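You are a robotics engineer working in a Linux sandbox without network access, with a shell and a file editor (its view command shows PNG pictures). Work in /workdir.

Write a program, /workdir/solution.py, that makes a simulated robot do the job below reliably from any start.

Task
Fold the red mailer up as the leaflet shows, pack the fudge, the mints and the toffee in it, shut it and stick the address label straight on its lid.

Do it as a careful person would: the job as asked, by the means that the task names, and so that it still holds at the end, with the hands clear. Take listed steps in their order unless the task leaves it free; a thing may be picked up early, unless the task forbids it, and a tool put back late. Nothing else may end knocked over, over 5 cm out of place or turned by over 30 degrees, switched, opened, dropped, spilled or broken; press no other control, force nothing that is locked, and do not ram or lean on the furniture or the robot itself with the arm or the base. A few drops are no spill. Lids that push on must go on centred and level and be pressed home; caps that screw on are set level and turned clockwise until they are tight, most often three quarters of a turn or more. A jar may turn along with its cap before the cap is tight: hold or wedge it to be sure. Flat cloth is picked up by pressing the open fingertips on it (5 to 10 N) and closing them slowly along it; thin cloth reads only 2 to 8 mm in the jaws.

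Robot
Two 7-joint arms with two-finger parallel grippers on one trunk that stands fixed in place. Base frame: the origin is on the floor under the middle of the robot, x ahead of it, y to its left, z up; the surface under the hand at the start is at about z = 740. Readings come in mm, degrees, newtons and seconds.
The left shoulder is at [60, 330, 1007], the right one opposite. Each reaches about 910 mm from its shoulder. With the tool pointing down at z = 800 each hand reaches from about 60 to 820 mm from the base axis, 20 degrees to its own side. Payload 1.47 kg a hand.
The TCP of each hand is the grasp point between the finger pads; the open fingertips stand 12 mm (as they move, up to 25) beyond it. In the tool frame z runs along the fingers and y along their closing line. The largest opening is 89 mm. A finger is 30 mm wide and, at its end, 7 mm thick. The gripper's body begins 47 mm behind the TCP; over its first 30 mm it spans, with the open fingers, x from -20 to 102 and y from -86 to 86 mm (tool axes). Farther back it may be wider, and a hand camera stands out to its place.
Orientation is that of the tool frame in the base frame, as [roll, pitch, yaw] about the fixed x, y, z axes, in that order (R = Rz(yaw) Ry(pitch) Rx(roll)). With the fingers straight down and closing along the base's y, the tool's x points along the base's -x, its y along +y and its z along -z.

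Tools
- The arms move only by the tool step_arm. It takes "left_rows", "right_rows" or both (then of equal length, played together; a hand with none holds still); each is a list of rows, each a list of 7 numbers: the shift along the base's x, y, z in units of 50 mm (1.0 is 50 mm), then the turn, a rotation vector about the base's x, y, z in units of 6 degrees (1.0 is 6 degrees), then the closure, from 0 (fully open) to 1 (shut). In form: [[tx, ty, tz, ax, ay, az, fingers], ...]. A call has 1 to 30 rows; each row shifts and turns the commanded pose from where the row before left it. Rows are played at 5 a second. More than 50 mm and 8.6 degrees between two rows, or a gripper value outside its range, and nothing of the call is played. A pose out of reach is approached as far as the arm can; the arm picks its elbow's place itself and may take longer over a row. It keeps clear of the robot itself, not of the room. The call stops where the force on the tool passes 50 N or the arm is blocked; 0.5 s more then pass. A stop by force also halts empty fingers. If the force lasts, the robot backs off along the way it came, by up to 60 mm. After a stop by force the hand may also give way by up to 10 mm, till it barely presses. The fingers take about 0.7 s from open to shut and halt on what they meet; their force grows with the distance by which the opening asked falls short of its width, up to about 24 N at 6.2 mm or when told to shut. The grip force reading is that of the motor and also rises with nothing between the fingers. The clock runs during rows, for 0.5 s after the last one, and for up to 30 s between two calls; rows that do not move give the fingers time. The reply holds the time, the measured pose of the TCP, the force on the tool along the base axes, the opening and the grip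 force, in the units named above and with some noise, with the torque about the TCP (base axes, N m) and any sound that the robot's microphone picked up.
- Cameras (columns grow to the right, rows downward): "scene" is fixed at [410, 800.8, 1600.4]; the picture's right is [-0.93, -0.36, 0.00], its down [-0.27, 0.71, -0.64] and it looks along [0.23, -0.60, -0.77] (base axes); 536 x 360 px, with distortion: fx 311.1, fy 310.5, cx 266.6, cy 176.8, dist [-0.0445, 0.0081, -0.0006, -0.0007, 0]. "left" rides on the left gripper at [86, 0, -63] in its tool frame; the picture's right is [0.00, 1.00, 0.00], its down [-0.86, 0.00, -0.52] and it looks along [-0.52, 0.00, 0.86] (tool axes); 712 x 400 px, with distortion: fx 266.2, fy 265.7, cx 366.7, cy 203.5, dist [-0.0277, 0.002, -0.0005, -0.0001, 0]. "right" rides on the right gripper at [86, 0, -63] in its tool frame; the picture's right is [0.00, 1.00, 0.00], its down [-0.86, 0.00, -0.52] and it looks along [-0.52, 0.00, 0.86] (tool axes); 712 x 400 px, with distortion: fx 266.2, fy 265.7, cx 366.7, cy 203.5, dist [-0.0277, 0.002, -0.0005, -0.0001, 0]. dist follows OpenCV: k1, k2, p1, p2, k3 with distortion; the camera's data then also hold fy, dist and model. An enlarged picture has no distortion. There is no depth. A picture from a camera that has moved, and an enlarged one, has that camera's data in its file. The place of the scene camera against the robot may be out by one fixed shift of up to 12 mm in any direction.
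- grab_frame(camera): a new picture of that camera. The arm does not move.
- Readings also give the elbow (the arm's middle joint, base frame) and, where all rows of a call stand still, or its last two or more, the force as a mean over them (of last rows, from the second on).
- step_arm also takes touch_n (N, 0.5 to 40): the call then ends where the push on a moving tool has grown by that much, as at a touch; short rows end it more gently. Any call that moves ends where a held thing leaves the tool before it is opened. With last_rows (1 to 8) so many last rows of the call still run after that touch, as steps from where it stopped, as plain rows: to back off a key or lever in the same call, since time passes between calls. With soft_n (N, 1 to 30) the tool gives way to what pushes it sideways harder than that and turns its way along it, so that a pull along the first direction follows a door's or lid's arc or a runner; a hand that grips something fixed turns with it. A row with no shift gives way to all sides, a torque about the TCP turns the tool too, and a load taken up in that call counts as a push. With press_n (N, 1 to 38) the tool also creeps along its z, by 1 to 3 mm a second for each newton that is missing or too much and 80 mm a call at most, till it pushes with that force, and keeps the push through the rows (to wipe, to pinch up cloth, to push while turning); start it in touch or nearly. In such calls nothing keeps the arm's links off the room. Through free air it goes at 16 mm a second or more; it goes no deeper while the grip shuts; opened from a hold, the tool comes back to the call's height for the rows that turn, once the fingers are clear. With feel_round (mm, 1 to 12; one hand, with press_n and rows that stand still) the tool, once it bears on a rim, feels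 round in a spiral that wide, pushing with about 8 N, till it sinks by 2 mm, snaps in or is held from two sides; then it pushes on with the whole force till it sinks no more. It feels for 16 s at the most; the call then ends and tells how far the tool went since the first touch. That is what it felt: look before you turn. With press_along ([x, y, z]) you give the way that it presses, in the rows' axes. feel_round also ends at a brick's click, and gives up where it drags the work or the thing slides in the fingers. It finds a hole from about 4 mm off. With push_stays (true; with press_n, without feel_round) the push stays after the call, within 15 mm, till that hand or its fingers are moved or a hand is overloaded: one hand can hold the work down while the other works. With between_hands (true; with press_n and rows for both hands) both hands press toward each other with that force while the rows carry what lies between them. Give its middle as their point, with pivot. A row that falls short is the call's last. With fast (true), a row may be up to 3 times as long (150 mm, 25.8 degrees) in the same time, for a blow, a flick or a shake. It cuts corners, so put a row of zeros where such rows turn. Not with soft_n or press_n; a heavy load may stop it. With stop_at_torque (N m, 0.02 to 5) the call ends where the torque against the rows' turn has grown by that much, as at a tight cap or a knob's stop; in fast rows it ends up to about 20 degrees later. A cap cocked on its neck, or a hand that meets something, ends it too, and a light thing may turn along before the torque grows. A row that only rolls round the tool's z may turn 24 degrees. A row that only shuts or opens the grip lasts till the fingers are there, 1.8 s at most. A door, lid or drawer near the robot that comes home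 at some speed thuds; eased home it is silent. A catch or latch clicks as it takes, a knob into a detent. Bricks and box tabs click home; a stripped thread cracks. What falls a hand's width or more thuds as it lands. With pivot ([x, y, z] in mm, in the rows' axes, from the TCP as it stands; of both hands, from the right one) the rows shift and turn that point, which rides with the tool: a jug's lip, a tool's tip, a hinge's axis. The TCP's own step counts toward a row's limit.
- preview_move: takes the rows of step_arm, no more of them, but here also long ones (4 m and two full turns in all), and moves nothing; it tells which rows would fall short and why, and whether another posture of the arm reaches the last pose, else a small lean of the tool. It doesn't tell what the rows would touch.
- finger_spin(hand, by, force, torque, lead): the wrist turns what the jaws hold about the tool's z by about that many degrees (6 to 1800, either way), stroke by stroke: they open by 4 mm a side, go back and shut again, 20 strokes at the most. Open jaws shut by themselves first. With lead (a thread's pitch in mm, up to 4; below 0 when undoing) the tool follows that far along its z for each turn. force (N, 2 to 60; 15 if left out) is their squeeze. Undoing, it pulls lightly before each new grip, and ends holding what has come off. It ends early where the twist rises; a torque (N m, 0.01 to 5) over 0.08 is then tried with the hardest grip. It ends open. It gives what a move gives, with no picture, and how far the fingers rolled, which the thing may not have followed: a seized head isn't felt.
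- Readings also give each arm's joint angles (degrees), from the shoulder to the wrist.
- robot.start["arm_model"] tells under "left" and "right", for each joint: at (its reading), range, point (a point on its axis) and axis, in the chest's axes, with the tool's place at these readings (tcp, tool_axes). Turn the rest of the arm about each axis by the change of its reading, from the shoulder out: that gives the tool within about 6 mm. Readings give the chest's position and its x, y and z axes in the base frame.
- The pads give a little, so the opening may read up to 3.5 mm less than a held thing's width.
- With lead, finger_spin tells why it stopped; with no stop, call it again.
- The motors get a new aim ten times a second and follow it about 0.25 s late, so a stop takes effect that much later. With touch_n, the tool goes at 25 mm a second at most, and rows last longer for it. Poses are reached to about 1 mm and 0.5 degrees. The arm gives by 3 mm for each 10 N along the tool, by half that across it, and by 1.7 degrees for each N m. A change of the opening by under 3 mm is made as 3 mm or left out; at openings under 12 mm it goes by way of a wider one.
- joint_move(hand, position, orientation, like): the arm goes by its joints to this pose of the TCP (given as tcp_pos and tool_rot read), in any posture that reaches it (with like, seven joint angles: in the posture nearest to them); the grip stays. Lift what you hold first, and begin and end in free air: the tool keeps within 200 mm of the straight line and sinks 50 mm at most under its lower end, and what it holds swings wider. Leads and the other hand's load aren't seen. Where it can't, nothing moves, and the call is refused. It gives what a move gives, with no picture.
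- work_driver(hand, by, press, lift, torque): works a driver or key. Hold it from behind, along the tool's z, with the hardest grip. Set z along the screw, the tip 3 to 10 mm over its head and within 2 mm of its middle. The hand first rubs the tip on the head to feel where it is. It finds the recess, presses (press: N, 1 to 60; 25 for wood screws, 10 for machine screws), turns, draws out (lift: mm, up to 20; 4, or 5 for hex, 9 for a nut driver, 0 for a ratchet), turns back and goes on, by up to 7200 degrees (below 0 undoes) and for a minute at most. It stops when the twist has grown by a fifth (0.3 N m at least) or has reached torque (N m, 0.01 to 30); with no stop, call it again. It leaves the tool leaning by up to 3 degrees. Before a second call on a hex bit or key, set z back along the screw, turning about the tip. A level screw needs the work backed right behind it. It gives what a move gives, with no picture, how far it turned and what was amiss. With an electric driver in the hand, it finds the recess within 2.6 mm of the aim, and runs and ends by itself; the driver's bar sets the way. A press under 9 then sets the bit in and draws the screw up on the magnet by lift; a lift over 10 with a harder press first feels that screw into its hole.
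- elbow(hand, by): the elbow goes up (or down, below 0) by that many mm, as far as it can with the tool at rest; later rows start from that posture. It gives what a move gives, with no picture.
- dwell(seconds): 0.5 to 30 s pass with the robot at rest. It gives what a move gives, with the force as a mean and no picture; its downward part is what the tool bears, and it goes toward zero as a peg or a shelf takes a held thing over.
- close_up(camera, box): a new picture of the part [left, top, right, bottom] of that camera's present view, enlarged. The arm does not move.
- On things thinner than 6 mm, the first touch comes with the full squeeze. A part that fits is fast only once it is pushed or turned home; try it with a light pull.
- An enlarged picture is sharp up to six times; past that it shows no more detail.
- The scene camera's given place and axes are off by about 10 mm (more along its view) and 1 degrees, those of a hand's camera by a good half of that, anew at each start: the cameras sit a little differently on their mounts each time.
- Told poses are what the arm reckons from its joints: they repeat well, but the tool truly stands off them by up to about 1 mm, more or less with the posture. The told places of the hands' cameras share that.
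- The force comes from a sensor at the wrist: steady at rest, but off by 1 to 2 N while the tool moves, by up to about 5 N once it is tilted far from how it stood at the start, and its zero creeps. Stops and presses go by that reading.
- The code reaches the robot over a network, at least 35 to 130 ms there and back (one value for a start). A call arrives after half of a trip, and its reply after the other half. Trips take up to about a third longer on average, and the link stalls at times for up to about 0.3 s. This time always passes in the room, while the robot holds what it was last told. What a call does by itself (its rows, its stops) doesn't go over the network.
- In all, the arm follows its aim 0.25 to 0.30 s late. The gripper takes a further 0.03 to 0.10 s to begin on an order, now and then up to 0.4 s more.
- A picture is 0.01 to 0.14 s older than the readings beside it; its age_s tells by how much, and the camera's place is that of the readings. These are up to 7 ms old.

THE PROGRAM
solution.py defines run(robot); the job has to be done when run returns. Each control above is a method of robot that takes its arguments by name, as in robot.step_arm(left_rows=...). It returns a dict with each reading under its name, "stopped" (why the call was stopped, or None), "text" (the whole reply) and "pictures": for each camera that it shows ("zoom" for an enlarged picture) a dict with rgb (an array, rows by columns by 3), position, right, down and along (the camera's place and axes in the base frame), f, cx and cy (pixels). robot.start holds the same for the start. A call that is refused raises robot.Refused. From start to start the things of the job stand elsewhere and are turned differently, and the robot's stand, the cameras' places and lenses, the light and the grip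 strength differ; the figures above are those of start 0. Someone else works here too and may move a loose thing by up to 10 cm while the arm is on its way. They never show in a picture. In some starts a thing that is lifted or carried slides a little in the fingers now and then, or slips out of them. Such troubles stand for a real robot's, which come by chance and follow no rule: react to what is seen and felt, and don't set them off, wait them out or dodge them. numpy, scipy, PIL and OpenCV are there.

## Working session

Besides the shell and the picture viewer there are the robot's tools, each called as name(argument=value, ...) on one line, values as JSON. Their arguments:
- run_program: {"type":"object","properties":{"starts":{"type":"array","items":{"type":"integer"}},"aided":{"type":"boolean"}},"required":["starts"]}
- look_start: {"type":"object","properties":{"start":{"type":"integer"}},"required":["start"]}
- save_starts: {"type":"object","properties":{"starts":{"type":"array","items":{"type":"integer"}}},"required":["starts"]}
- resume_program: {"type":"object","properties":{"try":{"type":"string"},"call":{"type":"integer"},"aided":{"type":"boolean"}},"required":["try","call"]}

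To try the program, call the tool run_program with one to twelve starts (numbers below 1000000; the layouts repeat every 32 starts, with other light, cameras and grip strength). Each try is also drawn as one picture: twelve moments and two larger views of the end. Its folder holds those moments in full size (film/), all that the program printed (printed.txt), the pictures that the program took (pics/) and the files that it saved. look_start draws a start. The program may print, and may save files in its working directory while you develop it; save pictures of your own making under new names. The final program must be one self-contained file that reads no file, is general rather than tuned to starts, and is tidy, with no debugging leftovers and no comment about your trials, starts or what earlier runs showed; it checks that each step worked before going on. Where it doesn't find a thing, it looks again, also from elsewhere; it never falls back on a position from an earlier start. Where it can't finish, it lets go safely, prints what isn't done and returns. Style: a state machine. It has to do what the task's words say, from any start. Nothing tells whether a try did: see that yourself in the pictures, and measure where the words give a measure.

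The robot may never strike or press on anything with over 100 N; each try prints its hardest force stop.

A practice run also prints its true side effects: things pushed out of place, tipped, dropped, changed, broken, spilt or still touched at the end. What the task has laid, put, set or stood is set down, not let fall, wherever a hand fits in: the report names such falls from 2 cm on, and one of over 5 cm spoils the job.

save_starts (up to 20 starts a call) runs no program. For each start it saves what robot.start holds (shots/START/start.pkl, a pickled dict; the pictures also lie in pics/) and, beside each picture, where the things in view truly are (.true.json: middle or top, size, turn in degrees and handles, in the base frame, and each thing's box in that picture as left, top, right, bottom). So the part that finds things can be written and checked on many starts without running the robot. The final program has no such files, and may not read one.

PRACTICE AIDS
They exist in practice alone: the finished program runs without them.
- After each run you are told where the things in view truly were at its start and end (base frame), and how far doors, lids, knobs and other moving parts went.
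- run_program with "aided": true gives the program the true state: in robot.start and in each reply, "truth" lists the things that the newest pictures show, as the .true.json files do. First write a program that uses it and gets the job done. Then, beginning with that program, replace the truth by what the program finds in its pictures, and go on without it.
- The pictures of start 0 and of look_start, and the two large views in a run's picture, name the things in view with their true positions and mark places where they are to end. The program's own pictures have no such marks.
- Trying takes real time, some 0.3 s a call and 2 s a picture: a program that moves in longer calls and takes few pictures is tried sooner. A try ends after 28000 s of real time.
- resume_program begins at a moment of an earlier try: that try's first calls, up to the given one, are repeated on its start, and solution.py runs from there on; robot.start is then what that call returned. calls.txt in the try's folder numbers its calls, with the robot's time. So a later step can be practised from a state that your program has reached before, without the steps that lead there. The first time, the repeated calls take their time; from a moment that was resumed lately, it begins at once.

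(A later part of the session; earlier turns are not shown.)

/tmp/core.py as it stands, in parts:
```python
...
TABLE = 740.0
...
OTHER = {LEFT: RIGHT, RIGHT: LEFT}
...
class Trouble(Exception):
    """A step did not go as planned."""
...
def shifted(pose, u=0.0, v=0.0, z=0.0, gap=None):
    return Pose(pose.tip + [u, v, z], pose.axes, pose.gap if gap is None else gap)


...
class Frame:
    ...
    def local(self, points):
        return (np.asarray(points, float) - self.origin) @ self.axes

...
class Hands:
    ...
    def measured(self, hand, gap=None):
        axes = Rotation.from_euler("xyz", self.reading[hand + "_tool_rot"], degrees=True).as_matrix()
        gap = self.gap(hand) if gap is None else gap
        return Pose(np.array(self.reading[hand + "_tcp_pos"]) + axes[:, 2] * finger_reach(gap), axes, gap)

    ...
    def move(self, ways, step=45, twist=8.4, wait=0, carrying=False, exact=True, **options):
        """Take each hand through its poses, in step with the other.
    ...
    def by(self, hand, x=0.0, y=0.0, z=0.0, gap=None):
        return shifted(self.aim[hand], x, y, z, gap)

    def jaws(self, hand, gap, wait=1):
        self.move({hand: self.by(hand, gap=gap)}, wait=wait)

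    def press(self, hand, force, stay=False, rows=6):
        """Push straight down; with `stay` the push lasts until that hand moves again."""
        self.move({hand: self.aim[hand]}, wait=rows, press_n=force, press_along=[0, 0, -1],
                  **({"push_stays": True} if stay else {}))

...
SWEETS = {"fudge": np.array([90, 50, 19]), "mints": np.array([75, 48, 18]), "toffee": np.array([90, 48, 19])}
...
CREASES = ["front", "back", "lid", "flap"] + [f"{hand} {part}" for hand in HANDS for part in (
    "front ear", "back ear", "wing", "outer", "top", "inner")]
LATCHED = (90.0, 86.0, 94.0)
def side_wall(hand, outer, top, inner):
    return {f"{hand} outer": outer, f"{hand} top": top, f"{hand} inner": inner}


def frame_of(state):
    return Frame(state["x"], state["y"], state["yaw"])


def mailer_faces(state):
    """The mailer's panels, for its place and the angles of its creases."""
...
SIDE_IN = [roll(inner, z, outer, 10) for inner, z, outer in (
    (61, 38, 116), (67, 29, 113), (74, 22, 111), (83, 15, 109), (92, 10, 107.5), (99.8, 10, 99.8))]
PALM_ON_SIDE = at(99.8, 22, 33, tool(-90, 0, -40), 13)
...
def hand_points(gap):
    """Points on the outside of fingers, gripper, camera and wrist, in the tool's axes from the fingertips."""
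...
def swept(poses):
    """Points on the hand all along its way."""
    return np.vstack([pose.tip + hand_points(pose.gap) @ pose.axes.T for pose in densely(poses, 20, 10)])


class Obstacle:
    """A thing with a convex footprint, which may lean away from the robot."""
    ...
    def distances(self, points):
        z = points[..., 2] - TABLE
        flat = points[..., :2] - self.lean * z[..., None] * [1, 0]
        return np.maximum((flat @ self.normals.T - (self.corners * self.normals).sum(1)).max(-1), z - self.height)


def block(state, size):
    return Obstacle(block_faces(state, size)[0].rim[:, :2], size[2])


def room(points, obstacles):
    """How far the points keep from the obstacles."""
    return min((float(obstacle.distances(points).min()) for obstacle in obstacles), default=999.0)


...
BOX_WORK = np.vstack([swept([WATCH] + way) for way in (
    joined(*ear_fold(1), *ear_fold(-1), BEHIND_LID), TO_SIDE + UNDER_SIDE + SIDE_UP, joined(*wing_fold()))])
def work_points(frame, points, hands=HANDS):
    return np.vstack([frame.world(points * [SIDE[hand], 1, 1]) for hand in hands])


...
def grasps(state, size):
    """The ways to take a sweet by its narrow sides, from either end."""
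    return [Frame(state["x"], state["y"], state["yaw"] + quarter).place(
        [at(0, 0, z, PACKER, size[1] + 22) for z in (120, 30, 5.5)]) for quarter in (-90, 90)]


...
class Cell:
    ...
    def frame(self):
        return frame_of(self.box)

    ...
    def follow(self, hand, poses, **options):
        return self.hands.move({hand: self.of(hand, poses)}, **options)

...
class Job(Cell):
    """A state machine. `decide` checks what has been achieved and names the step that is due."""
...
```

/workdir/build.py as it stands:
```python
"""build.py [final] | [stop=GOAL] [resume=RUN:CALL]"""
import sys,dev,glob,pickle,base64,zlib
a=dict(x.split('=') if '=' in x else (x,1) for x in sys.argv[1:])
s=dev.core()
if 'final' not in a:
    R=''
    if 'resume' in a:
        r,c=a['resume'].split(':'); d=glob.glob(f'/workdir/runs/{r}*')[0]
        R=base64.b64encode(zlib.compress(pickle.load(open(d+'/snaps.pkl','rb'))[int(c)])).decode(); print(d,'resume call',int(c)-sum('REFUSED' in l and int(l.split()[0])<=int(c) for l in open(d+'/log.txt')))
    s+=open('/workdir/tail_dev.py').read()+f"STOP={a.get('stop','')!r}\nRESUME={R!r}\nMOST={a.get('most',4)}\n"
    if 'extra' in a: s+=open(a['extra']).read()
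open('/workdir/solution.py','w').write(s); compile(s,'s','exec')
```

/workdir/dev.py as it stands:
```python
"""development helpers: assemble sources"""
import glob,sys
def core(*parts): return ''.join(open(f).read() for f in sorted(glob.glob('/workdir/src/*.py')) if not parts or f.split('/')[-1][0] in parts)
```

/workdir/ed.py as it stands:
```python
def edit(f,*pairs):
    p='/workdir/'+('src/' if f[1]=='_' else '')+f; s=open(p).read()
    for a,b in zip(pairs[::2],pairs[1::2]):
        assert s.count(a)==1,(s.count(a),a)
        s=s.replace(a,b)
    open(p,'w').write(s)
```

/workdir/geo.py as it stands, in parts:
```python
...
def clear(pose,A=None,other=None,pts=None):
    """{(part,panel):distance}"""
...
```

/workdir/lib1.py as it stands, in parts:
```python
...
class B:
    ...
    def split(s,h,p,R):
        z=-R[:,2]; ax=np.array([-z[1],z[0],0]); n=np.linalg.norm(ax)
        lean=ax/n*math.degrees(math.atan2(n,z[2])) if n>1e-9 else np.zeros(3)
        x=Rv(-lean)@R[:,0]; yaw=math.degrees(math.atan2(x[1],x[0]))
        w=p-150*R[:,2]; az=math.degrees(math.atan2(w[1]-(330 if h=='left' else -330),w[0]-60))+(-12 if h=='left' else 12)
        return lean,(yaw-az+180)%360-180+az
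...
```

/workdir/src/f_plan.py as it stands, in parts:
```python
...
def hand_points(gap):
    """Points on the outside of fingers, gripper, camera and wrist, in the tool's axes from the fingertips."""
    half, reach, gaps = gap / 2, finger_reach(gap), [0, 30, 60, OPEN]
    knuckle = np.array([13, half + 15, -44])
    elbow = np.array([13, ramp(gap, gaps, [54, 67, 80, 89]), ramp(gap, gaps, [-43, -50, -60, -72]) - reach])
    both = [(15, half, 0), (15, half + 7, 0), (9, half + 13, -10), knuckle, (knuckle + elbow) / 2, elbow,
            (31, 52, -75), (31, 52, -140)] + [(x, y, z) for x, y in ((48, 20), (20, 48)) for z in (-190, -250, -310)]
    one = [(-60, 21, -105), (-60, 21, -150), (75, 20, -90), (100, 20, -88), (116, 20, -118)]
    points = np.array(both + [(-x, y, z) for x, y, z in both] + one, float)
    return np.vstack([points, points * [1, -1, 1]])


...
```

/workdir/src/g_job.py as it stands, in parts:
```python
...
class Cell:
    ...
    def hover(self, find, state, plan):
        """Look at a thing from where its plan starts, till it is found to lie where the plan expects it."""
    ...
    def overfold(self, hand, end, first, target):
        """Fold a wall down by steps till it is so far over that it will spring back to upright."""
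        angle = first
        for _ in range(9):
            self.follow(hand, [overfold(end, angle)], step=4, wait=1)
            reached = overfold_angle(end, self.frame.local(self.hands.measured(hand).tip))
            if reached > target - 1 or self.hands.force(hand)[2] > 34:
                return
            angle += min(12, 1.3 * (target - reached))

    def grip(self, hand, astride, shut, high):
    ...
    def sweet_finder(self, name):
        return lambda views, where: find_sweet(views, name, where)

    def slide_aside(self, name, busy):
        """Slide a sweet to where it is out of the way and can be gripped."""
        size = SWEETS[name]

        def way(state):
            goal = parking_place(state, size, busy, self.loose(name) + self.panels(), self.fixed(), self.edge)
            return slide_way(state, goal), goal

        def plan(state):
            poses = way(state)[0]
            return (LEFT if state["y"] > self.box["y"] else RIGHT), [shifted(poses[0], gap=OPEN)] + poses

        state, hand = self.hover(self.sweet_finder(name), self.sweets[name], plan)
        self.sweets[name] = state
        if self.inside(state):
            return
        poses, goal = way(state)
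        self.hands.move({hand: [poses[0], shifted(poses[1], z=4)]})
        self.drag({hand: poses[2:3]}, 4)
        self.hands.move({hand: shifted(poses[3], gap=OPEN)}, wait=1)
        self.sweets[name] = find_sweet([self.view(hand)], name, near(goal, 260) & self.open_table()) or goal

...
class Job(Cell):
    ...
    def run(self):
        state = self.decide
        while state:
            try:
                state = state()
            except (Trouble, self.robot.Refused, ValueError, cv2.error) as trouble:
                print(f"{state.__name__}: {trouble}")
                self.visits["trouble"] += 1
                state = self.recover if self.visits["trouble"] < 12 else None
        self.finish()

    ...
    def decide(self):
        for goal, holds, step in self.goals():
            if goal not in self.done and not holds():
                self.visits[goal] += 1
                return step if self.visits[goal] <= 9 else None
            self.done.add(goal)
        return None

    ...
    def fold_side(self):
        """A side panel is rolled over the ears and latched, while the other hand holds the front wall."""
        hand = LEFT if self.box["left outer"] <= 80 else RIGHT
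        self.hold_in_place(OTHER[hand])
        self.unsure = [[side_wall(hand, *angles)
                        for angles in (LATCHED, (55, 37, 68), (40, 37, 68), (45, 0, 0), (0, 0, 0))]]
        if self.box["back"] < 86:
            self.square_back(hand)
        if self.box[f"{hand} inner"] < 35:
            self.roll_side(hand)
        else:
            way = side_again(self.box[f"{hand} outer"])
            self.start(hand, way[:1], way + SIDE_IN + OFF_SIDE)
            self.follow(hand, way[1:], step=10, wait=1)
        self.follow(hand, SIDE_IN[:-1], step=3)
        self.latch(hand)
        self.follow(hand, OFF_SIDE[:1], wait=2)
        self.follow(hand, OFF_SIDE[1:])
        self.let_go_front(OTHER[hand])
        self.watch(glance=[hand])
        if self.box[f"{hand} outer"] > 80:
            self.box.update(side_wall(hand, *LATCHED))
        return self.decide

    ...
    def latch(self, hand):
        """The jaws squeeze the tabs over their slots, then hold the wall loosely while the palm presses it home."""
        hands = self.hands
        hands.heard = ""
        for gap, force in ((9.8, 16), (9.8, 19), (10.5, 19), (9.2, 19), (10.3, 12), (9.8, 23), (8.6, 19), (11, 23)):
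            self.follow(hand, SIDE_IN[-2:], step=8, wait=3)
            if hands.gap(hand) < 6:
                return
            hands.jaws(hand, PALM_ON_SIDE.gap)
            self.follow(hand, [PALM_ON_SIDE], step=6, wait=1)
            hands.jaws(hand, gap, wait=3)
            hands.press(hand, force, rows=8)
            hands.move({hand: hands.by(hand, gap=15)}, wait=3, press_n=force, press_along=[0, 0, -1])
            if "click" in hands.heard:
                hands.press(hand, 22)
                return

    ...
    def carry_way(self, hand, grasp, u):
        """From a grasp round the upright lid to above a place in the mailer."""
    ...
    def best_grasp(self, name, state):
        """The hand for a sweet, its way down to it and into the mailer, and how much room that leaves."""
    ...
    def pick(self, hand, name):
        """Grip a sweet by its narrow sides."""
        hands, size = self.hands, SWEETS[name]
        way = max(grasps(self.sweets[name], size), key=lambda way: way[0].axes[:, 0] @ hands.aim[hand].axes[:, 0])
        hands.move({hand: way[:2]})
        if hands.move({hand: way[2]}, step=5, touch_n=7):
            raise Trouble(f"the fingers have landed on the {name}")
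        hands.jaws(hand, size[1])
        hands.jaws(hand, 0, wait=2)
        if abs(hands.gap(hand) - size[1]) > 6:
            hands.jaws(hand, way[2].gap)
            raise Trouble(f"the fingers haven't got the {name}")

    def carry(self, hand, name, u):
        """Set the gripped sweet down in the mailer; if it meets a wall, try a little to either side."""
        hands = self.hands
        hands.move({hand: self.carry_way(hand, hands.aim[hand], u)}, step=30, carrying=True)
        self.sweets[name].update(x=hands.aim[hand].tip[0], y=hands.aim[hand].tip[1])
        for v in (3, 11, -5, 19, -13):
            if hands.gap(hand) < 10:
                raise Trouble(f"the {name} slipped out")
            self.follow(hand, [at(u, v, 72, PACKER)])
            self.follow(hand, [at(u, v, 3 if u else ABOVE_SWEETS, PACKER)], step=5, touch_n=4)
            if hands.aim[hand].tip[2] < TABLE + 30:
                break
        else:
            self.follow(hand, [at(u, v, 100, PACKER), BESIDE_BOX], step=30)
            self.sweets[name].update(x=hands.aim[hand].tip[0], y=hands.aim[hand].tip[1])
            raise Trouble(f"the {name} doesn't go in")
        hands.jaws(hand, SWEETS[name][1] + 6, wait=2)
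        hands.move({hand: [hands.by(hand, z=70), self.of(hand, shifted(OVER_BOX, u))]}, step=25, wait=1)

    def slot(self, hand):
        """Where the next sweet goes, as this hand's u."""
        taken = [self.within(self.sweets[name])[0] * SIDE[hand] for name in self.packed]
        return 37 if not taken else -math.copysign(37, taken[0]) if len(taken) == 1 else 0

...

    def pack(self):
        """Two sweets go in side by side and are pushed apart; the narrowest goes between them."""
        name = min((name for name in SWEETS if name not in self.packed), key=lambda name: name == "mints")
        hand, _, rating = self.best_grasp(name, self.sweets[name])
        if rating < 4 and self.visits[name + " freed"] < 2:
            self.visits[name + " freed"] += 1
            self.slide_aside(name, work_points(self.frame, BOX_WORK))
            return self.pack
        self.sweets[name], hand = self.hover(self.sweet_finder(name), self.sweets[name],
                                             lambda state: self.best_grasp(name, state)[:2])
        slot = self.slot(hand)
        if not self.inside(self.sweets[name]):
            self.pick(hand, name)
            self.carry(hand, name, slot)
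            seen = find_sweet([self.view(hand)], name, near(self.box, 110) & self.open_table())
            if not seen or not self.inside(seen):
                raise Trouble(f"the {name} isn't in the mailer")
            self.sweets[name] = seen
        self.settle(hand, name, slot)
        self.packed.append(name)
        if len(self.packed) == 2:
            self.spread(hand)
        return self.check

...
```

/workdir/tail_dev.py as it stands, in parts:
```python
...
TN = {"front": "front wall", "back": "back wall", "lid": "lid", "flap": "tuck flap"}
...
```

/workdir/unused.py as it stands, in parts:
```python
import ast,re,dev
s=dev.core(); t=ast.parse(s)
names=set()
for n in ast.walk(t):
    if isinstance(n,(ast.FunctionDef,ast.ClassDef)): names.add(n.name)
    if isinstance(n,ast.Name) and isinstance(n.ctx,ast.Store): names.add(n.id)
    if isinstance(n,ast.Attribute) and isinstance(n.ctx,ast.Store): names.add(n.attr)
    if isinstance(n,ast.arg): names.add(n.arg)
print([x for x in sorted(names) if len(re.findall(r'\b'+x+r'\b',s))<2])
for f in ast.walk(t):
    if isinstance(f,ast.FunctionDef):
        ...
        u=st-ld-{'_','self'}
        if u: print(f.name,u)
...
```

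```bash
cd /workdir && sed -n '482,531p' runs/064_start48/log.txt | sed 's/step_ //' | grep "pick\|hover:1172 bring:327\|grab.*hover" | cut -c1-200; ls runs/064_start48/pics | tail -32 | tr '\n' ' '; cat m.py
```

```text
489 1093s pack:1643 hover:1172 bring:327 |r [ 203. -120.  120.] F[-1.  0.  0.] g69.9
490 1093s grab_ pack:1643 hover:1173 view:1132 right
491 1095s pack:1643 hover:1172 bring:327 |r [ 133. -111.  120.] F[-0.  0. -0.] g69.9
492 1095s grab_ pack:1643 hover:1173 view:1132 right
493 1097s pack:1647 pick:1584 |r [ 134. -109.   30.] F[-1.  1.  0.] g69.9
494 1098s pack:1647 pick:1585 |r [ 135. -109.   11.] F[-0.  0. -0.] g69.9 q[ 49  4 -7 150 -19 29 -56]
503 1120s pack:1643 hover:1172 bring:327 |r [ 135. -110.  120.] F[-1.  0.  0.] g70.4
504 1120s grab_ pack:1643 hover:1173 view:1132 right
505 1122s pack:1647 pick:1584 |r [ 133. -111.   30.] F[-0.  0.  0.] g70.4
506 1124s pack:1647 pick:1585 |r [ 133. -111.   12.] F[-0.  0.  0.] g70.4 q[ 50  5 -8 150 -18 30 -56]
515 1145s pack:1643 hover:1172 bring:327 |r [ 134. -111.  120.] F[-1.  0.  0.] g70.4
516 1145s grab_ pack:1643 hover:1173 view:1132 right
517 1147s pack:1647 pick:1584 |r [ 133. -111.   30.] F[-1.  1.  0.] g70.4
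518 1149s pack:1647 pick:1585 |r [ 134. -110.   12.] F[-0.  0.  0.] g70.4 q[ 50  5 -8 150 -18 30 -56]
527 1171s pack:1643 hover:1172 bring:327 |r [ 133. -112.  121.] F[-1.  0.  0.] g69.9
528 1171s grab_ pack:1643 hover:1173 view:1132 right
529 1172s pack:1647 pick:1584 |r [ 134. -110.   30.] F[-1.  0.  0.] g69.9
530 1174s pack:1647 pick:1585 |r [ 134. -110.   10.] F[-1.  0.  0.] g69.9 q[ 50  5 -8 150 -19 30 -56]
532_right.json 532_right.png 540_left.json 540_left.png 541_right.json 541_right.png 545_right.json 545_right.png 547_right.json 547_right.png 554_left.json 554_left.png 555_right.json 555_right.png 559_right.json 559_right.png 566_left.json 566_left.png 567_right.json 567_right.png 572_right.json 572_right.png 579_left.json 579_left.png 580_right.json 580_right.png 584_right.json 584_right.png 591_left.json 591_left.png 592_right.json 592_right.png import sys,glob
from PIL import Image,ImageDraw
# m.py RUNprefix cols scale names...
run=glob.glob(f'runs/{sys.argv[1]}*')[0]; cols=int(sys.argv[2]); sc=float(sys.argv[3])
fs=[sorted(glob.glob(f'{run}/pics/{n}*.png') or glob.glob(f'{run}/{n}*'))[0] for n in sys.argv[4:]]
ims=[Image.open(f).convert('RGB') for f in fs]
w=int(max(i.width for i in ims)*sc);h=int(max(i.height for i in ims)*sc)
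W=Image.new('RGB',(w*cols,h*((len(ims)+cols-1)//cols)))
for k,(f,i) in enumerate(zip(fs,ims)):
    i=i.resize((int(i.width*sc),int(i.height*sc)),Image.LANCZOS); ImageDraw.Draw(i).text((3,3),f.split('/')[-1],fill=(255,255,0)); W.paste(i,((k%cols)*w,(k//cols)*h))
W.save('pics/m.png'); print(len(fs),W.size)
```

```bash
cd /workdir && cat > lat.py <<'EOF'
import glob,re,sys
for d in sorted(sum((glob.glob(f'/workdir/runs/{p}*') for p in sys.argv[1:]),[])):
    L=open(d+'/log.txt').read().split('\n'); cur=[]; prev=None
    first=next((re.search(r'latch:\d+',l).group(0) for l in L if 'latch:' in l),None)
    if not first: continue
    groups=[];inl=False
    for l in L:
        if 'latch:' in l:
            if not inl: groups.append([]); inl=True
            groups[-1].append(l)
        else: inl=False
    o=[]
    for g in groups:
        hand=re.search(r'\|(\w)',g[0]).group(1)
        tries=[];last=None
        for l in g:
            k=re.search(r'latch:\d+',l).group(0)
            if k==first and last!=first: tries.append([])
            last=k; tries[-1].append(l)
        c=[(i,int(re.search(r'latch:(\d+)',l).group(1))-int(first[6:]),re.search(r'\|\w (\[.*?\] F\[.*?\] g[\d.]+)',l).group(1).replace('.','').replace('  ',' ').replace('[ ','[')) for i,t in enumerate(tries) for l in t if 'click' in l]
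        o.append(f"{hand}{len(tries)} "+(f"@{c[0][1]} {c[0][2]}" if c else 'none'))
    print(d[14:].ljust(12),' | '.join(o))
EOF
python3 lat.py 062 063 064
```

```text
062_start1   l1 @4 [-99 22 24] F[-2 -0 8] g108 | r2 @4 [100 21 24] F[2 -1 10] g108
062_start14  l1 @4 [-99 22 24] F[-2 -1 10] g106 | r2 @4 [100 21 25] F[1 -1 10] g109
062_start15  l1 @4 [-99 21 25] F[-2 -2 10] g109 | r1 @3 [100 22 33] F[0 0 -0] g101
062_start2   l1 @4 [-99 22 24] F[0 -1 10] g105 | r1 @3 [100 24 34] F[2 2 0] g99
062_start26  l2 @5 [-100  22  25] F[0 -1 12] g144 | r1 @4 [99 22 24] F[1 -3 9] g108
062_start28  l4 @5 [-99 20 24] F[-3 -2 17] g148 | r2 @4 [100 21 25] F[0 -3 10] g105
062_start30  l4 @5 [-99 20 24] F[-4 -3 18] g151 | r2 @4 [100 20 25] F[1 -2 10] g105
062_start5   l1 @3 [-100  22  34] F[-2 0 -0] g101 | r1 @1 [100 -7 10] F[0 -1 0] g137
063_start10  l2 @4 [-100  20  24] F[-2 -2 16] g108 | r2 @4 [99 21 24] F[0 -1 16] g95
063_start12  l1 @4 [-99 23 24] F[-2 -2 12] g101 | r2 @4 [99 20 24] F[2 -5 15] g98
063_start13  l1 @4 [-99 22 24] F[-1 -2 13] g105 | r1 @3 [101 23 34] F[2 -0 1] g100
063_start14  l1 @4 [-98 22 23] F[-3 -1 13] g109 | r2 @4 [100 20 24] F[1 -2 15] g106
063_start17  l1 @4 [-101  20  24] F[-4 -2 12] g101 | r2 @4 [99 21 24] F[-0 -1 15] g101
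063_start18  l1 @4 [-99 22 25] F[-1 -2 12] g105 | r2 @4 [100 20 24] F[0 -1 16] g105
063_start28  l1 @5 [-98 23 24] F[-2 -1 16] g148 | r2 @4 [100 19 24] F[1 -4 16] g95
063_start4   l1 @1 [-100  -8  10] F[1 0 1] g136 | r2 @3 [102 21 32] F[-2 1 -0] g104
063_start6   l1 @4 [-98 21 24] F[-4 -1 13] g112 | r2 @4 [99 20 24] F[1 -3 16] g99
063_start9   l1 @4 [-99 22 24] F[-2 -2 13] g109 | r8 none | r1 @1 [100 -8 11] F[-1 -1 0] g137
064_start32  l1 @6 [-100  22  24] F[-1 -3 12] g99 | r2 @4 [102 22 32] F[-0 -0 -0] g131
064_start35  l1 @6 [-99 23 24] F[-3 -1 12] g99 | r2 @6 [100 20 25] F[-0 -3 16] g96
064_start39  l1 @5 [-100  22  33] F[-0 -1 2] g101 | r1 @3 [101 -7 10] F[0 0 1] g137
064_start40  l2 @6 [-99 19 24] F[-0 -3 15] g99 | r2 @6 [101 20 25] F[3 -3 16] g97
064_start43  l1 @6 [-99 22 23] F[-3 -0 12] g108 | r1 @5 [101 22 33] F[2 0 0] g100
064_start48  l8 none | l8 none | l7 @7 [-100  18  25] F[-0 -4 17] g147 | r2 @6 [100 21 24] F[1 -2 15] g97
064_start51  l1 @6 [-100  22  24] F[1 -2 11] g96 | r1 @4 [99 22 33] F[1 -1 0] g127
064_start52  l1 @6 [-99 22 25] F[-2 -2 12] g103 | r2 @6 [100 20 24] F[0 -4 16] g103
```

```bash
cd /workdir && cat > x_lat.py <<'EOF'

def _tr(self, hand, tag):
    P = self.robot; P.now.clear(); P.grab_frame(camera=OTHER[hand]); 
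    g = lambda c: (P.now.get("red mailer " + TN[c]) or {}).get("now", float("nan"))
    t = P.now.get("red mailer")
    h = self.hands
    print(tag.ljust(10), " ".join(f"{g(c):.1f}" for c in (f"{hand} outer", f"{hand} top", f"{hand} inner", f"{hand} front ear", f"{hand} back ear", "front", "back")), t and np.round(t["centre"],1), self.frame.local(h.measured(hand).tip), self.frame.axes.T @ h.force(hand), h.gap(hand), h.heard)
def latch(self, hand):
    hands = self.hands
    hands.heard = ""
    for gap, force in ((9.8, 16), (9.8, 30), (8.6, 30)):
        self.follow(hand, SIDE_IN[-2:], step=8, wait=3); _tr(self, hand, "low")
        hands.jaws(hand, PALM_ON_SIDE.gap)
        self.follow(hand, [PALM_ON_SIDE], step=6, wait=1); _tr(self, hand, "up")
        hands.jaws(hand, gap, wait=3); _tr(self, hand, "hold")
        hands.press(hand, force, rows=8); _tr(self, hand, "press")
        hands.move({hand: hands.by(hand, gap=15)}, wait=3, press_n=force, press_along=[0, 0, -1]); _tr(self, hand, "open")
        if "click" in hands.heard: break
    raise SystemExit
Job.latch = latch
_run = run
def run(robot):
    try: _run(robot)
    except SystemExit: pass
EOF
python3 build.py resume=064_start48:170 extra=x_lat.py; grep -n "170\b" runs/064_start48/calls.txt | head -3
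```

```text
/workdir/runs/064_start48 resume call 170
170:170 391.2 s grab_frame
527:527 1170.6 s step_arm
528:528 1170.7 s grab_frame
```

resume_program(try="064_start48", call=170, aided=true)

```text
start 48: the program ran to its end; ended at 476 s after 52 calls; force stops 0; side effects: care box front is still touched; care box left roll is still touched; picture: runs/065_start48/film.png
truly, at the start (base frame, mm): red mailer middle [419.0, -148.0, 741.0], turned -72.0 degrees; fudge middle [394.0, 202.0, 749.0], turned -99.0 degrees; red mailer inside top [423.0, -147.0, 743.0], turned -72.0 degrees; mints middle [502.0, 236.0, 749.0], turned 74.0 degrees; toffee middle [326.0, -427.0, 749.0], turned 114.0 degrees; address label middle [422.0, -437.0, 810.0], turned -85.0 degrees; red mailer left back ear middle [463.0, -2.0, 741.0], turned to 0.0 degrees (shut 90.0, open 0.0); red mailer left lid wing middle [552.0, 13.0, 741.0], turned to 0.0 degrees (shut 90.0, open 0.0); red mailer left outer wall middle [379.0, -22.0, 741.0], turned to -0.0 degrees (shut 90.0, open 0.0); red mailer left wall top middle [369.0, 9.0, 741.0], turned to 0.0 degrees (shut 90.0, open 0.0); red mailer left inner wall middle [359.0, 39.0, 741.0], turned to 0.0 degrees (shut 90.0, open 0.0); red mailer right front ear middle [375.0, -295.0, 741.0], turned to -0.0 degrees (shut 90.0, open 0.0); red mailer back wall middle [503.0, -122.0, 741.0], turned to -0.0 degrees (shut 90.0, open 0.0); red mailer right outer wall middle [459.0, -275.0, 741.0], turned to -0.0 degrees (shut 90.0, open 0.0); red mailer right wall top middle [469.0, -306.0, 741.0], turned to 0.0 degrees (shut 90.0, open 0.0); red mailer front wall middle [335.0, -175.0, 741.0], turned to 0.0 degrees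 (shut 90.0, open 0.0)
truly, at the end (base frame, mm): red mailer middle [436.0, 21.0, 741.0], turned -90.0 degrees; fudge middle [520.0, 419.0, 749.0], turned -100.0 degrees; red mailer inside top [440.0, 21.0, 743.0], turned -90.0 degrees; mints middle [558.0, 332.0, 749.0], turned 74.0 degrees; toffee middle [326.0, -427.0, 749.0], turned 114.0 degrees; address label middle [422.0, -437.0, 810.0], turned -85.0 degrees; red mailer left inner wall middle [436.0, 118.0, 772.0], turned to 95.9 degrees (shut 90.0, open 0.0); red mailer left outer wall middle [436.0, 124.0, 771.0], turned to 90.4 degrees (shut 90.0, open 0.0); red mailer left wall top middle [436.0, 121.0, 800.0], turned to 84.5 degrees (shut 90.0, open 0.0); red mailer left back ear middle [472.0, 121.0, 772.0], turned to 89.9 degrees (shut 90.0, open 0.0); red mailer left front ear middle [404.0, 121.0, 769.0], turned to 90.0 degrees (shut 90.0, open 0.0); red mailer right front ear middle [403.0, -78.0, 769.0], turned to 90.5 degrees (shut 90.0, open 0.0); red mailer front wall middle [377.0, 21.0, 770.0], turned to 89.8 degrees (shut 90.0, open 0.0); red mailer left lid wing middle [507.0, 134.0, 858.0], turned to 0.6 degrees (shut 90.0, open 0.0); red mailer right outer wall middle [436.0, -111.0, 742.0], turned to 0.7 degrees (shut 90.0, open 0.0); red mailer right back ear middle [472.0, -80.0, 772.0], turned to 86.8 degrees (shut 90.0, open 0.0)
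truly, parts that move: red mailer left back ear turns from 90 (shut) to 0 (open) degrees: 0 at the start, -28.2 to 167.1 on the way, 89.9 at the end; red mailer left lid wing turns from 90 (shut) to 0 (open) degrees: 0 at the start, 0 to 0.8 on the way, 0.6 at the end; red mailer left outer wall turns from 90 (shut) to 0 (open) degrees: -0 at the start, -0.1 to 90.5 on the way, 90.4 at the end; red mailer left wall top turns from 90 (shut) to 0 (open) degrees: 0 at the start, -0.5 to 84.5 on the way, 84.5 at the end; red mailer left inner wall turns from 90 (shut) to 0 (open) degrees: 0 at the start, 0 to 119.7 on the way, 95.9 at the end; red mailer right front ear turns from 90 (shut) to 0 (open) degrees: -0 at the start, -76.5 to 172 on the way, 90.5 at the end; red mailer back wall turns from 90 (shut) to 0 (open) degrees: -0 at the start, -1 to 149.7 on the way, 83.8 at the end; red mailer right outer wall turns from 90 (shut) to 0 (open) degrees: -0 at the start, -0 to 7.6 on the way, 0.7 at the end
     met[84] (436,20,-90) err(1,-1,-0) front=86 back=80 Lfe=90/91 Lbe=89/87 Rfe=89/91 Rbe=88/87
173 393s fold_side
low        90.3 62.9 116.8 89.8 89.8 89.9 82.3 [436.  21. 742.] [-100.9   -8.3   11. ] [-1.5 -1.2  4.1] 9.2 
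up         89.9 57.0 115.8 89.6 89.6 89.8 82.1 [436.  21. 742.] [-99.6  21.7  33.5] [ 1.3 -0.9 -0.8] 13.6 
hold       90.4 58.1 119.7 90.0 89.9 89.9 82.2 [436.  21. 742.] [-100.7   21.9   33.6] [-0.  -0.4 -0.1] 10.3 
press      90.4 67.4 110.9 90.0 90.0 89.9 82.7 [436.  21. 741.] [-100.3   22.1   25.4] [-3.8 -2.1 12.5] 10.3 
open       90.4 69.0 108.6 90.1 90.1 89.9 82.9 [436.  21. 741.] [-99.5  22.4  25.2] [-3.3 -1.6 15.4] 15.2 
low        90.4 60.6 119.0 89.9 90.0 90.0 82.3 [436.  21. 742.] [-101.1   -9.7    8.8] [-0.7  1.8  1.7] 9.2 
up         90.1 57.0 117.7 89.7 89.7 89.8 82.2 [436.  21. 742.] [-100.9   19.4   32.7] [ 1.6 -0.7 -0.6] 13.6 
hold       90.4 58.2 119.7 90.0 90.0 89.8 82.2 [436.  21. 742.] [-101.1   19.3   32.6] [ 0.5 -0.4 -0.7] 9.9 
press      90.4 68.8 109.3 90.0 90.0 89.9 82.9 [436.  21. 741.] [-100.    19.3   25.6] [-6.3 -4.2 24.6] 10.8 
open       90.5 69.1 108.9 91.0 90.2 89.9 83.0 [436.  20. 741.] [-98.7  19.2  24.4] [-7.1 -4.6 29.3] 14.5 
low        90.3 62.2 117.6 89.8 89.9 90.0 82.5 [436.  22. 742.] [-102.2  -10.8    7.5] [2.6 0.6 1.4] 9.2 
up         90.4 58.6 119.1 89.9 89.9 89.8 82.4 [436.  21. 742.] [-103.    18.4   31.6] [ 1.8 -0.7 -0.7] 13.6 
hold       90.4 59.7 119.5 90.0 90.0 89.8 82.4 [436.  22. 742.] [-102.4   18.3   31.7] [ 2.1 -0.7 -0.8] 9.9 
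press      90.4 68.6 110.2 90.2 90.1 89.8 82.9 [436.  21. 741.] [-101.4   17.7   26.5] [-3.9 -5.  25.3] 10.3 
open       90.4 84.4 96.0 90.0 89.9 89.8 83.8 [436.  21. 741.] [-100.1   17.9   24.8] [-3.1 -4.8 28.2] 14.7 click, click
```

```bash
cd /workdir && for d in runs/064_start48 runs/064_start40 runs/064_start51 runs/064_start35; do echo $d; grep "crease_back.*overfold" $d/log.txt | sed 's/step_ crease_back:[0-9]* overfold:[0-9]*//' | cut -c1-120 | tr '\n' ' '; echo; done; for d in runs/06[234]*; do echo -n "${d:5} "; grep -o "back=[0-9]*/[0-9]*" $d/printed.txt | sed -n 2p | tr '\n' ' '; done
```

```text
runs/064_start48
93 184s  |r [40. 39. 39.] F[-0.  2.  2.] g0.0 94 185s  |r [40. 36. 36.] F[ 2.  6. 10.] g0.0 95 186s  |r [40. 33. 32.] F[ 5.  5. 22.] g0.0 96 188s  |r [39. 33. 27.] F[ 6.  3. 36.] g0.0 
runs/064_start40
70 133s  |r [40. 40. 40.] F[0. 2. 4.] g0.0 71 134s  |r [40. 36. 37.] F[1. 5. 8.] g0.0 72 136s  |r [40. 33. 34.] F[ 2.  4. 17.] g0.0 73 137s  |r [39. 34. 29.] F[ 3.  2. 26.] g0.0 74 139s  |r [39. 36. 25.] F[ 3.  1. 35.] g0.0 
runs/064_start51
81 154s  |r [40. 39. 40.] F[1. 2. 2.] g0.0 82 155s  |r [40. 36. 37.] F[2. 4. 8.] g0.0 83 157s  |r [40. 33. 34.] F[ 4.  4. 16.] g0.0 84 158s  |r [38. 34. 29.] F[ 4.  3. 26.] g0.0 85 159s  |r [37. 36. 25.] F[ 5.  2. 34.] g0.0 86 161s  |r [36. 37. 21.] F[ 6. -0. 42.] g0.0 
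runs/064_start35
51 111s  |r [40. 39. 40.] F[0. 2. 2.] g0.0 52 112s  |r [40. 36. 37.] F[-0.  5.  7.] g0.0 53 114s  |r [40. 33. 33.] F[ 2.  3. 17.] g0.0 54 115s  |r [40. 34. 29.] F[ 3.  2. 25.] g0.0 55 116s  |r [39. 35. 24.] F[ 3.  1. 34.] g0.0 56 118s  |r [38. 36. 20.] F[ 5. -2. 41.] g0.0 
062_start1 back=86/86 062_start14 back=85/151 062_start15 back=85/85 062_start2 back=85/151 062_start26 back=85/85 062_start28 back=85/85 062_start30 back=85/152 062_start5 back=85/86 063_start10 back=85/86 063_start12 back=85/85 063_start13 back=86/86 063_start14 back=86/86 063_start17 back=85/85 063_start18 back=87/87 063_start28 back=85/85 063_start4 back=86/86 063_start6 back=86/86 063_start9 back=86/86 064_start32 back=85/85 064_start35 back=88/88 064_start39 back=87/87 064_start40 back=84/85 064_start43 back=86/86 064_start48 back=83/83 064_start51 back=89/89 064_start52 back=85/85 
```

```bash
cd /workdir && cat > /tmp/t.py <<'EOF'
import dev,numpy as np
G={}; exec(dev.core(),G); globals().update(G)
box={**dict.fromkeys(CREASES,0.),'x':455,'y':19,'yaw':-92,'front':90,'back':90}
for h in HANDS: box.update(side_wall(h,*LATCHED)); box.update({f'{h} front ear':90,f'{h} back ear':90})
t={'x':340,'y':-111,'yaw':114}
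pan=[Obstacle(np.vstack([face.rim + 2 * face.skin, face.rim - 2 * face.skin])[:, :2],face.rim[:, 2].max() - TABLE) for face in mailer_faces(box)]
solid=[block(box,np.array([210,122,61]))]
for way in grasps(t,SWEETS['toffee']):
    P=swept(way); print(way[0].axes[:,0].round(2),room(P,pan),room(P,solid))
    p=way[-1]; Q=p.tip+hand_points(p.gap)@p.axes.T; d=solid[0].distances(Q); k=d.argsort()[:3]; print(hand_points(p.gap)[k].round(), frame_of(box).local(Q[k]).round(), d[k].round())
EOF
PYTHONPATH=.:$PYTHONPATH python3 /tmp/t.py; python3 m.py 064_start48 2 0.8 547_right 532_right
```

```text
[ 0.4  -0.9  -0.17] 7.5761298082964 6.716170950751973
[[-13. -50. -44.]
 [-13. -67. -63.]
 [ -9. -48. -10.]] [[107. -68.  51.]
 [103. -51.  70.]
 [106. -70.  17.]] [7. 9. 9.]
[-0.4   0.9  -0.17] 6.183554199017067 4.333554199017044
[[ 13.  67. -63.]
 [-13.  67. -63.]
 [  9.  48. -10.]] [[ 83. -61.  65.]
 [106. -50.  70.]
 [103. -72.  14.]] [ 4.  9. 11.]
2 (1138, 320)
```

View /workdir/pics/m.png

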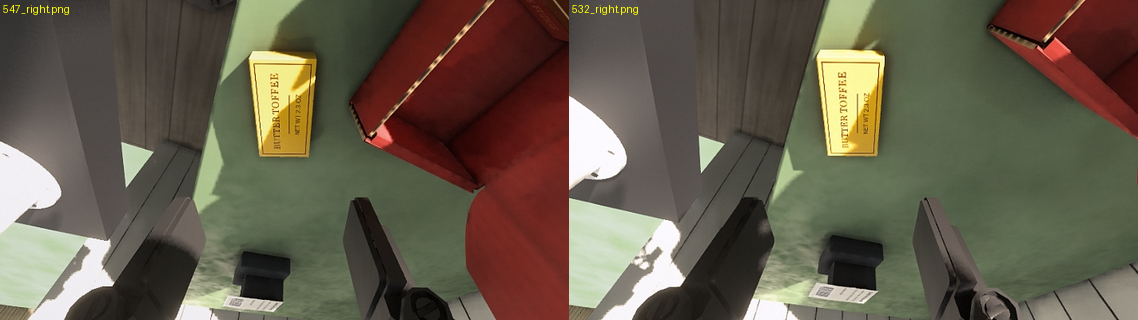

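```bash
cd /workdir && cat > /tmp/e3.py <<'EOF'
from ed import edit
edit('f_plan.py',
'''    both = [(15, half, 0), (15, half + 7, 0), (9, half + 13, -10), knuckle, (knuckle + elbow) / 2, elbow,
''','''    both = [(15, half, 0), (15, half + 7, 0), (9, half + 13, -10), *np.linspace(knuckle, elbow, 6),
''')
edit('g_job.py',
'''            if reached > target - 1 or self.hands.force(hand)[2] > 34:
                return
            angle += min(12, 1.3 * (target - reached))
''','''            force = self.hands.force(hand)[2]
            if reached > target - 1 or force > 39:
                return
            angle += min(12, 1.3 * (target - reached), 0.9 * (44 - force))
''',
'''        self.follow(hand, SIDE_IN[:-1], step=3)
''','''        if self.follow(hand, SIDE_IN[:-1], step=3, touch_n=25):
            raise Trouble("a finger has landed on the side wall")
''',
'''((9.8, 16), (9.8, 19), (10.5, 19), (9.2, 19), (10.3, 12), (9.8, 23), (8.6, 19), (11, 23))''',
'''((9.8, 16), (9.8, 19), (8.6, 24), (10.5, 19), (8.6, 29), (9.2, 19), (9.8, 29), (8.6, 29))''',
'''        if hands.move({hand: way[2]}, step=5, touch_n=7):
            raise Trouble(f"the fingers have landed on the {name}")
''','''        if hands.move({hand: way[2]}, step=5, touch_n=7):
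            self.visits[name, "blocked"] += 1
            raise Trouble(f"the fingers don't get round the {name}")
''',
'''        if rating < 4 and self.visits[name + " freed"] < 2:
            self.visits[name + " freed"] += 1
''','''        if (rating < 4 or self.visits[name, "blocked"] > 1) and self.visits[name, "freed"] < 3:
            self.visits[name, "freed"] += 1
            self.visits[name, "blocked"] = 0
''',
'''                return step if self.visits[goal] <= 9 else None''','''                return step if self.visits[goal] <= 12 else None''',
'''self.visits["trouble"] < 12''','''self.visits["trouble"] < 16''')
EOF
PYTHONPATH=.:$PYTHONPATH python3 /tmp/e3.py; PYTHONPATH=.:$PYTHONPATH python3 /tmp/t.py | grep -v "^ \|^\[\["; grep "crease_front.*overfold" runs/064_start48/log.txt | sed 's/step_ crease_front:[0-9]* overfold:[0-9]*//' | cut -c1-120 | tr '\n' ' '; echo;  sed -n '217,232p;276,302p' runs/064_start51/log.txt | sed 's/step_ //' | grep -v "bring:32[34]" | cut -c1-210
```

```text
[ 0.4  -0.9  -0.17] 1.179691029970229 0.6601821754283321
[-0.4   0.9  -0.17] 2.4316663237871126 2.6620348372280205
112 237s  |r [ 43. -22.  31.] F[-0. -7.  8.] g0.0 113 238s  |r [ 43. -18.  25.] F[ 2. -8. 15.] g0.0 114 240s  |r [ 42. -15.  17.] F[ 4. -4. 19.] g0.0 
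217 488s pack:1643 hover:1172 bring:327 |l [-359.   74.  120.] F[0. 0. 0.] g72.0
218 488s grab_ pack:1643 hover:1173 view:1132 left
219 490s pack:1647 pick:1584 |l [-361.   72.   30.] F[0. 0. 0.] g72.0
220 491s pack:1647 pick:1585 |l [-361.   72.    6.] F[0. 0. 0.] g72.0
221 492s pack:1647 pick:1587 jaws:298 |l [-360.   72.    5.] F[ 0.  0. -0.] g50.4
222 494s pack:1647 pick:1588 jaws:298 |l [-361.   73.    7.] F[ 0.  0. -0.] g50.1
223 497s pack:1648 carry:1596 |l [-287.   20.  100.] F[ 0. -0. -0.] g19.2 q[108 -78 -78 129 -76 93 -61] NOTE stopped in row 15 (left hand): the held thing left the tool; the commanded pose is now the measured o
224 500s pack:1648 carry:1601 |l [-38.   4.  72.] F[ 0. -0.  0.] g0.0
225 503s pack:1648 carry:1602 |l [-38.   3.   6.] F[0. 0. 0.] g0.0 q[146 -81 -93 122 -94 82 -92]
226 504s pack:1648 carry:1609 jaws:298 |l [-38.   2.   6.] F[1. 0. 1.] g56.0
227 506s pack:1648 carry:1610 |l [-37. -10. 120.] F[ 0.  0. -0.] g69.9
228 506s grab_ pack:1649 view:1132 left
229 508s recover:1343 retreat:1293 |l [-37. -22. 189.] F[-0.  1. -0.] g69.9
232 517s check:1339 watch:1148 look:1135 bring:327 |l [-189.   -4.  211.] F[ 1.  1. -0.] g88.8 |r [190.   3. 210.] F[ 0. -1.  0.] g88.4
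278 611s pack:1643 hover:1172 bring:327 |l [-281.  158.  120.] F[ 0.  0. -0.] g70.5
279 611s grab_ pack:1643 hover:1173 view:1132 left
280 612s pack:1647 pick:1584 |l [-282.  156.   31.] F[ 1.  0. -0.] g70.5
281 614s pack:1647 pick:1585 |l [-282.  156.    5.] F[ 0.  1. -0.] g70.5
282 615s pack:1647 pick:1587 jaws:298 |l [-282.  156.    5.] F[ 1.  1. -0.] g48.4
283 616s pack:1647 pick:1588 jaws:298 |l [-282.  156.    5.] F[ 1.  1. -0.] g0.0
284 617s pack:1647 pick:1590 jaws:298 |l [-283.  156.    5.] F[ 1.  0. -0.] g70.5
285 618s recover:1343 retreat:1293 |l [-278.  145.   74.] F[ 0.  1. -0.] g70.5
288 628s check:1339 watch:1148 look:1135 bring:327 |l [-189.   -5.  210.] F[ 1.  1. -1.] g88.8 |r [191.   5. 210.] F[ 0. -1.  0.] g88.8
289 628s grab_ check:1339 watch:1148 look:1136 view:1132 left
290 628s grab_ check:1339 watch:1148 look:1136 view:1132 right
293 639s pack:1643 hover:1172 bring:327 |l [-282.  157.  120.] F[ 0.  0. -0.] g69.5
294 639s grab_ pack:1643 hover:1173 view:1132 left
295 641s pack:1643 hover:1172 bring:327 |l [-330.  210.  119.] F[ 0.  0. -0.] g69.5
296 641s grab_ pack:1643 hover:1173 view:1132 left
297 642s pack:1647 pick:1584 |l [-330.  208.   31.] F[ 1.  1. -0.] g69.5
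298 644s pack:1647 pick:1585 |l [-330.  209.    5.] F[ 1.  0. -0.] g69.5
299 645s pack:1647 pick:1587 jaws:298 |l [-330.  208.    5.] F[ 1.  1. -0.] g48.4
300 646s pack:1647 pick:1588 jaws:298 |l [-330.  208.    7.] F[ 1.  1. -0.] g48.0
301 649s pack:1648 carry:1596 |l [-241.   20.  101.] F[ 0.  1. -0.] g0.0 q[ 104 -61 -82 136 -72  70 -114] NOTE heard: thud / stopped in row 13 (left hand): the held thing left the tool; the commanded pose is no
302 651s recover:1343 retreat:1293 |l [-241.    7.  170.] F[ 0.  1. -0.] g0.0
```

```bash
cd /workdir && cat > /tmp/e4.py <<'EOF'
from ed import edit
edit('g_job.py',
'''            self.visits[name, "blocked"] += 1
            raise Trouble(f"the fingers don't get round the {name}")
''','''            raise Trouble(f"the fingers don't get round the {name}")
''',
'''        hands.move({hand: way[:2]})
        if hands.move({hand: way[2]}''','''        self.visits[name, "picked"] += 1
        hands.move({hand: way[:2]})
        if hands.move({hand: way[2]}''',
'''self.visits[name, "blocked"] > 1)''','''self.visits[name, "picked"] > 2)''',
'''            self.visits[name, "blocked"] = 0
''','''            self.visits[name, "picked"] = 0
''',
'''        hands.move({hand: self.carry_way(hand, hands.aim[hand], u)}, step=30, carrying=True)
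        self.sweets[name].update(x=hands.aim[hand].tip[0], y=hands.aim[hand].tip[1])
        for v in (3, 11, -5, 19, -13):
            if hands.gap(hand) < 10:
                raise Trouble(f"the {name} slipped out")
''','''        lost = hands.move({hand: self.carry_way(hand, hands.aim[hand], u)}, step=30, carrying=True)
        self.sweets[name].update(x=hands.aim[hand].tip[0], y=hands.aim[hand].tip[1])
        for v in (3, 11, -5, 19, -13):
            if lost or hands.gap(hand) < 10:
                hands.jaws(hand, 0)
                raise Trouble(f"the {name} slipped out")
''',
'''        self.hands.move({hand: [poses[0], shifted(poses[1], z=4)]})
''','''        self.hands.move({hand: [poses[0], shifted(poses[1], z=40)]})
        self.hands.move({hand: shifted(poses[1], z=4)}, step=5, touch_n=4)
''',
'''        """Set the gripped sweet down in the mailer; if it meets a wall, try a little to either side."""''',
'''        """Set the gripped sweet down in the mailer; if it meets a wall, try a little to either side."""''')
EOF
PYTHONPATH=.:$PYTHONPATH python3 /tmp/e4.py; grep -n "def pick" -A14 src/g_job.py; python3 unused.py; python3 build.py most=12; timeout 560 python3 dry.py 16 21 22 23 2>&1 | grep calls
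```

```text
515:    def pick(self, hand, name):
516-        """Grip a sweet by its narrow sides."""
517-        hands, size = self.hands, SWEETS[name]
518-        way = max(grasps(self.sweets[name], size), key=lambda way: way[0].axes[:, 0] @ hands.aim[hand].axes[:, 0])
519-        self.visits[name, "picked"] += 1
520-        hands.move({hand: way[:2]})
521-        if hands.move({hand: way[2]}, step=5, touch_n=7):
522-            raise Trouble(f"the fingers don't get round the {name}")
523-        hands.jaws(hand, size[1])
524-        hands.jaws(hand, 0, wait=2)
525-        if abs(hands.gap(hand) - size[1]) > 6:
526-            hands.jaws(hand, way[2].gap)
527-            raise Trouble(f"the fingers haven't got the {name}")
528-
529-    def carry(self, hand, name, u):
['__call__']
[]
16 calls 268 clock 730 reposes 28 B 434 20 {'place_blank:rreach': -2, 'pack:rroom': 2} 13s
21 calls 256 clock 697 reposes 27 B 412 0 {} 11s
22 calls 268 clock 726 reposes 28 B 410 0 {'pack:rroom': 0} 14s
23 calls 236 clock 664 reposes 24 B 412 0 {} 9s
```

```bash
cd /workdir && python3 - <<'EOF'
from ed import edit
s=open('src/g_job.py').read()
a=s.index('    def pack(self):'); b=s.index('        slot = self.slot(hand)')
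new='''    def hemmed_in(self, name):
        """Whether a sweet is better slid to a freer place before it is gripped."""
        return self.visits[name, "freed"] < 3 and (self.visits[name, "picked"] > 2
                                                   or self.best_grasp(name, self.sweets[name])[2] < 4)

    def pack(self):
        """Two sweets go in side by side and are pushed apart; the narrowest goes between them."""
        name = min((name for name in SWEETS if name not in self.packed), key=lambda name: name == "mints")
        hand = None
        if not self.hemmed_in(name):
            self.sweets[name], hand = self.hover(self.sweet_finder(name), self.sweets[name],
                                                 lambda state: self.best_grasp(name, state)[:2])
        if not hand or self.hemmed_in(name):
            self.visits[name, "freed"] += 1
            self.visits[name, "picked"] = 0
            self.slide_aside(name, work_points(self.frame, BOX_WORK))
            return self.pack
'''
open('src/g_job.py','w').write(s[:a]+new+s[b:])
EOF
python3 unused.py; python3 build.py most=12; timeout 560 python3 dry.py 16 22 24 25 27 29 31 2>&1 | grep calls
```

```text
['__call__']
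[]
16 calls 268 clock 730 reposes 28 B 434 20 {'place_blank:rreach': -2, 'pack:rroom': 2} 14s
22 calls 268 clock 726 reposes 28 B 410 0 {'pack:rroom': 0} 14s
24 calls 249 clock 670 reposes 20 B 562 10 {} 11s
25 calls 242 clock 653 reposes 20 B 462 0 {} 10s
27 calls 260 clock 710 reposes 29 B 412 60 {} 12s
29 calls 245 clock 677 reposes 25 B 512 0 {} 10s
31 calls 246 clock 681 reposes 26 B 412 0 {} 10s
```

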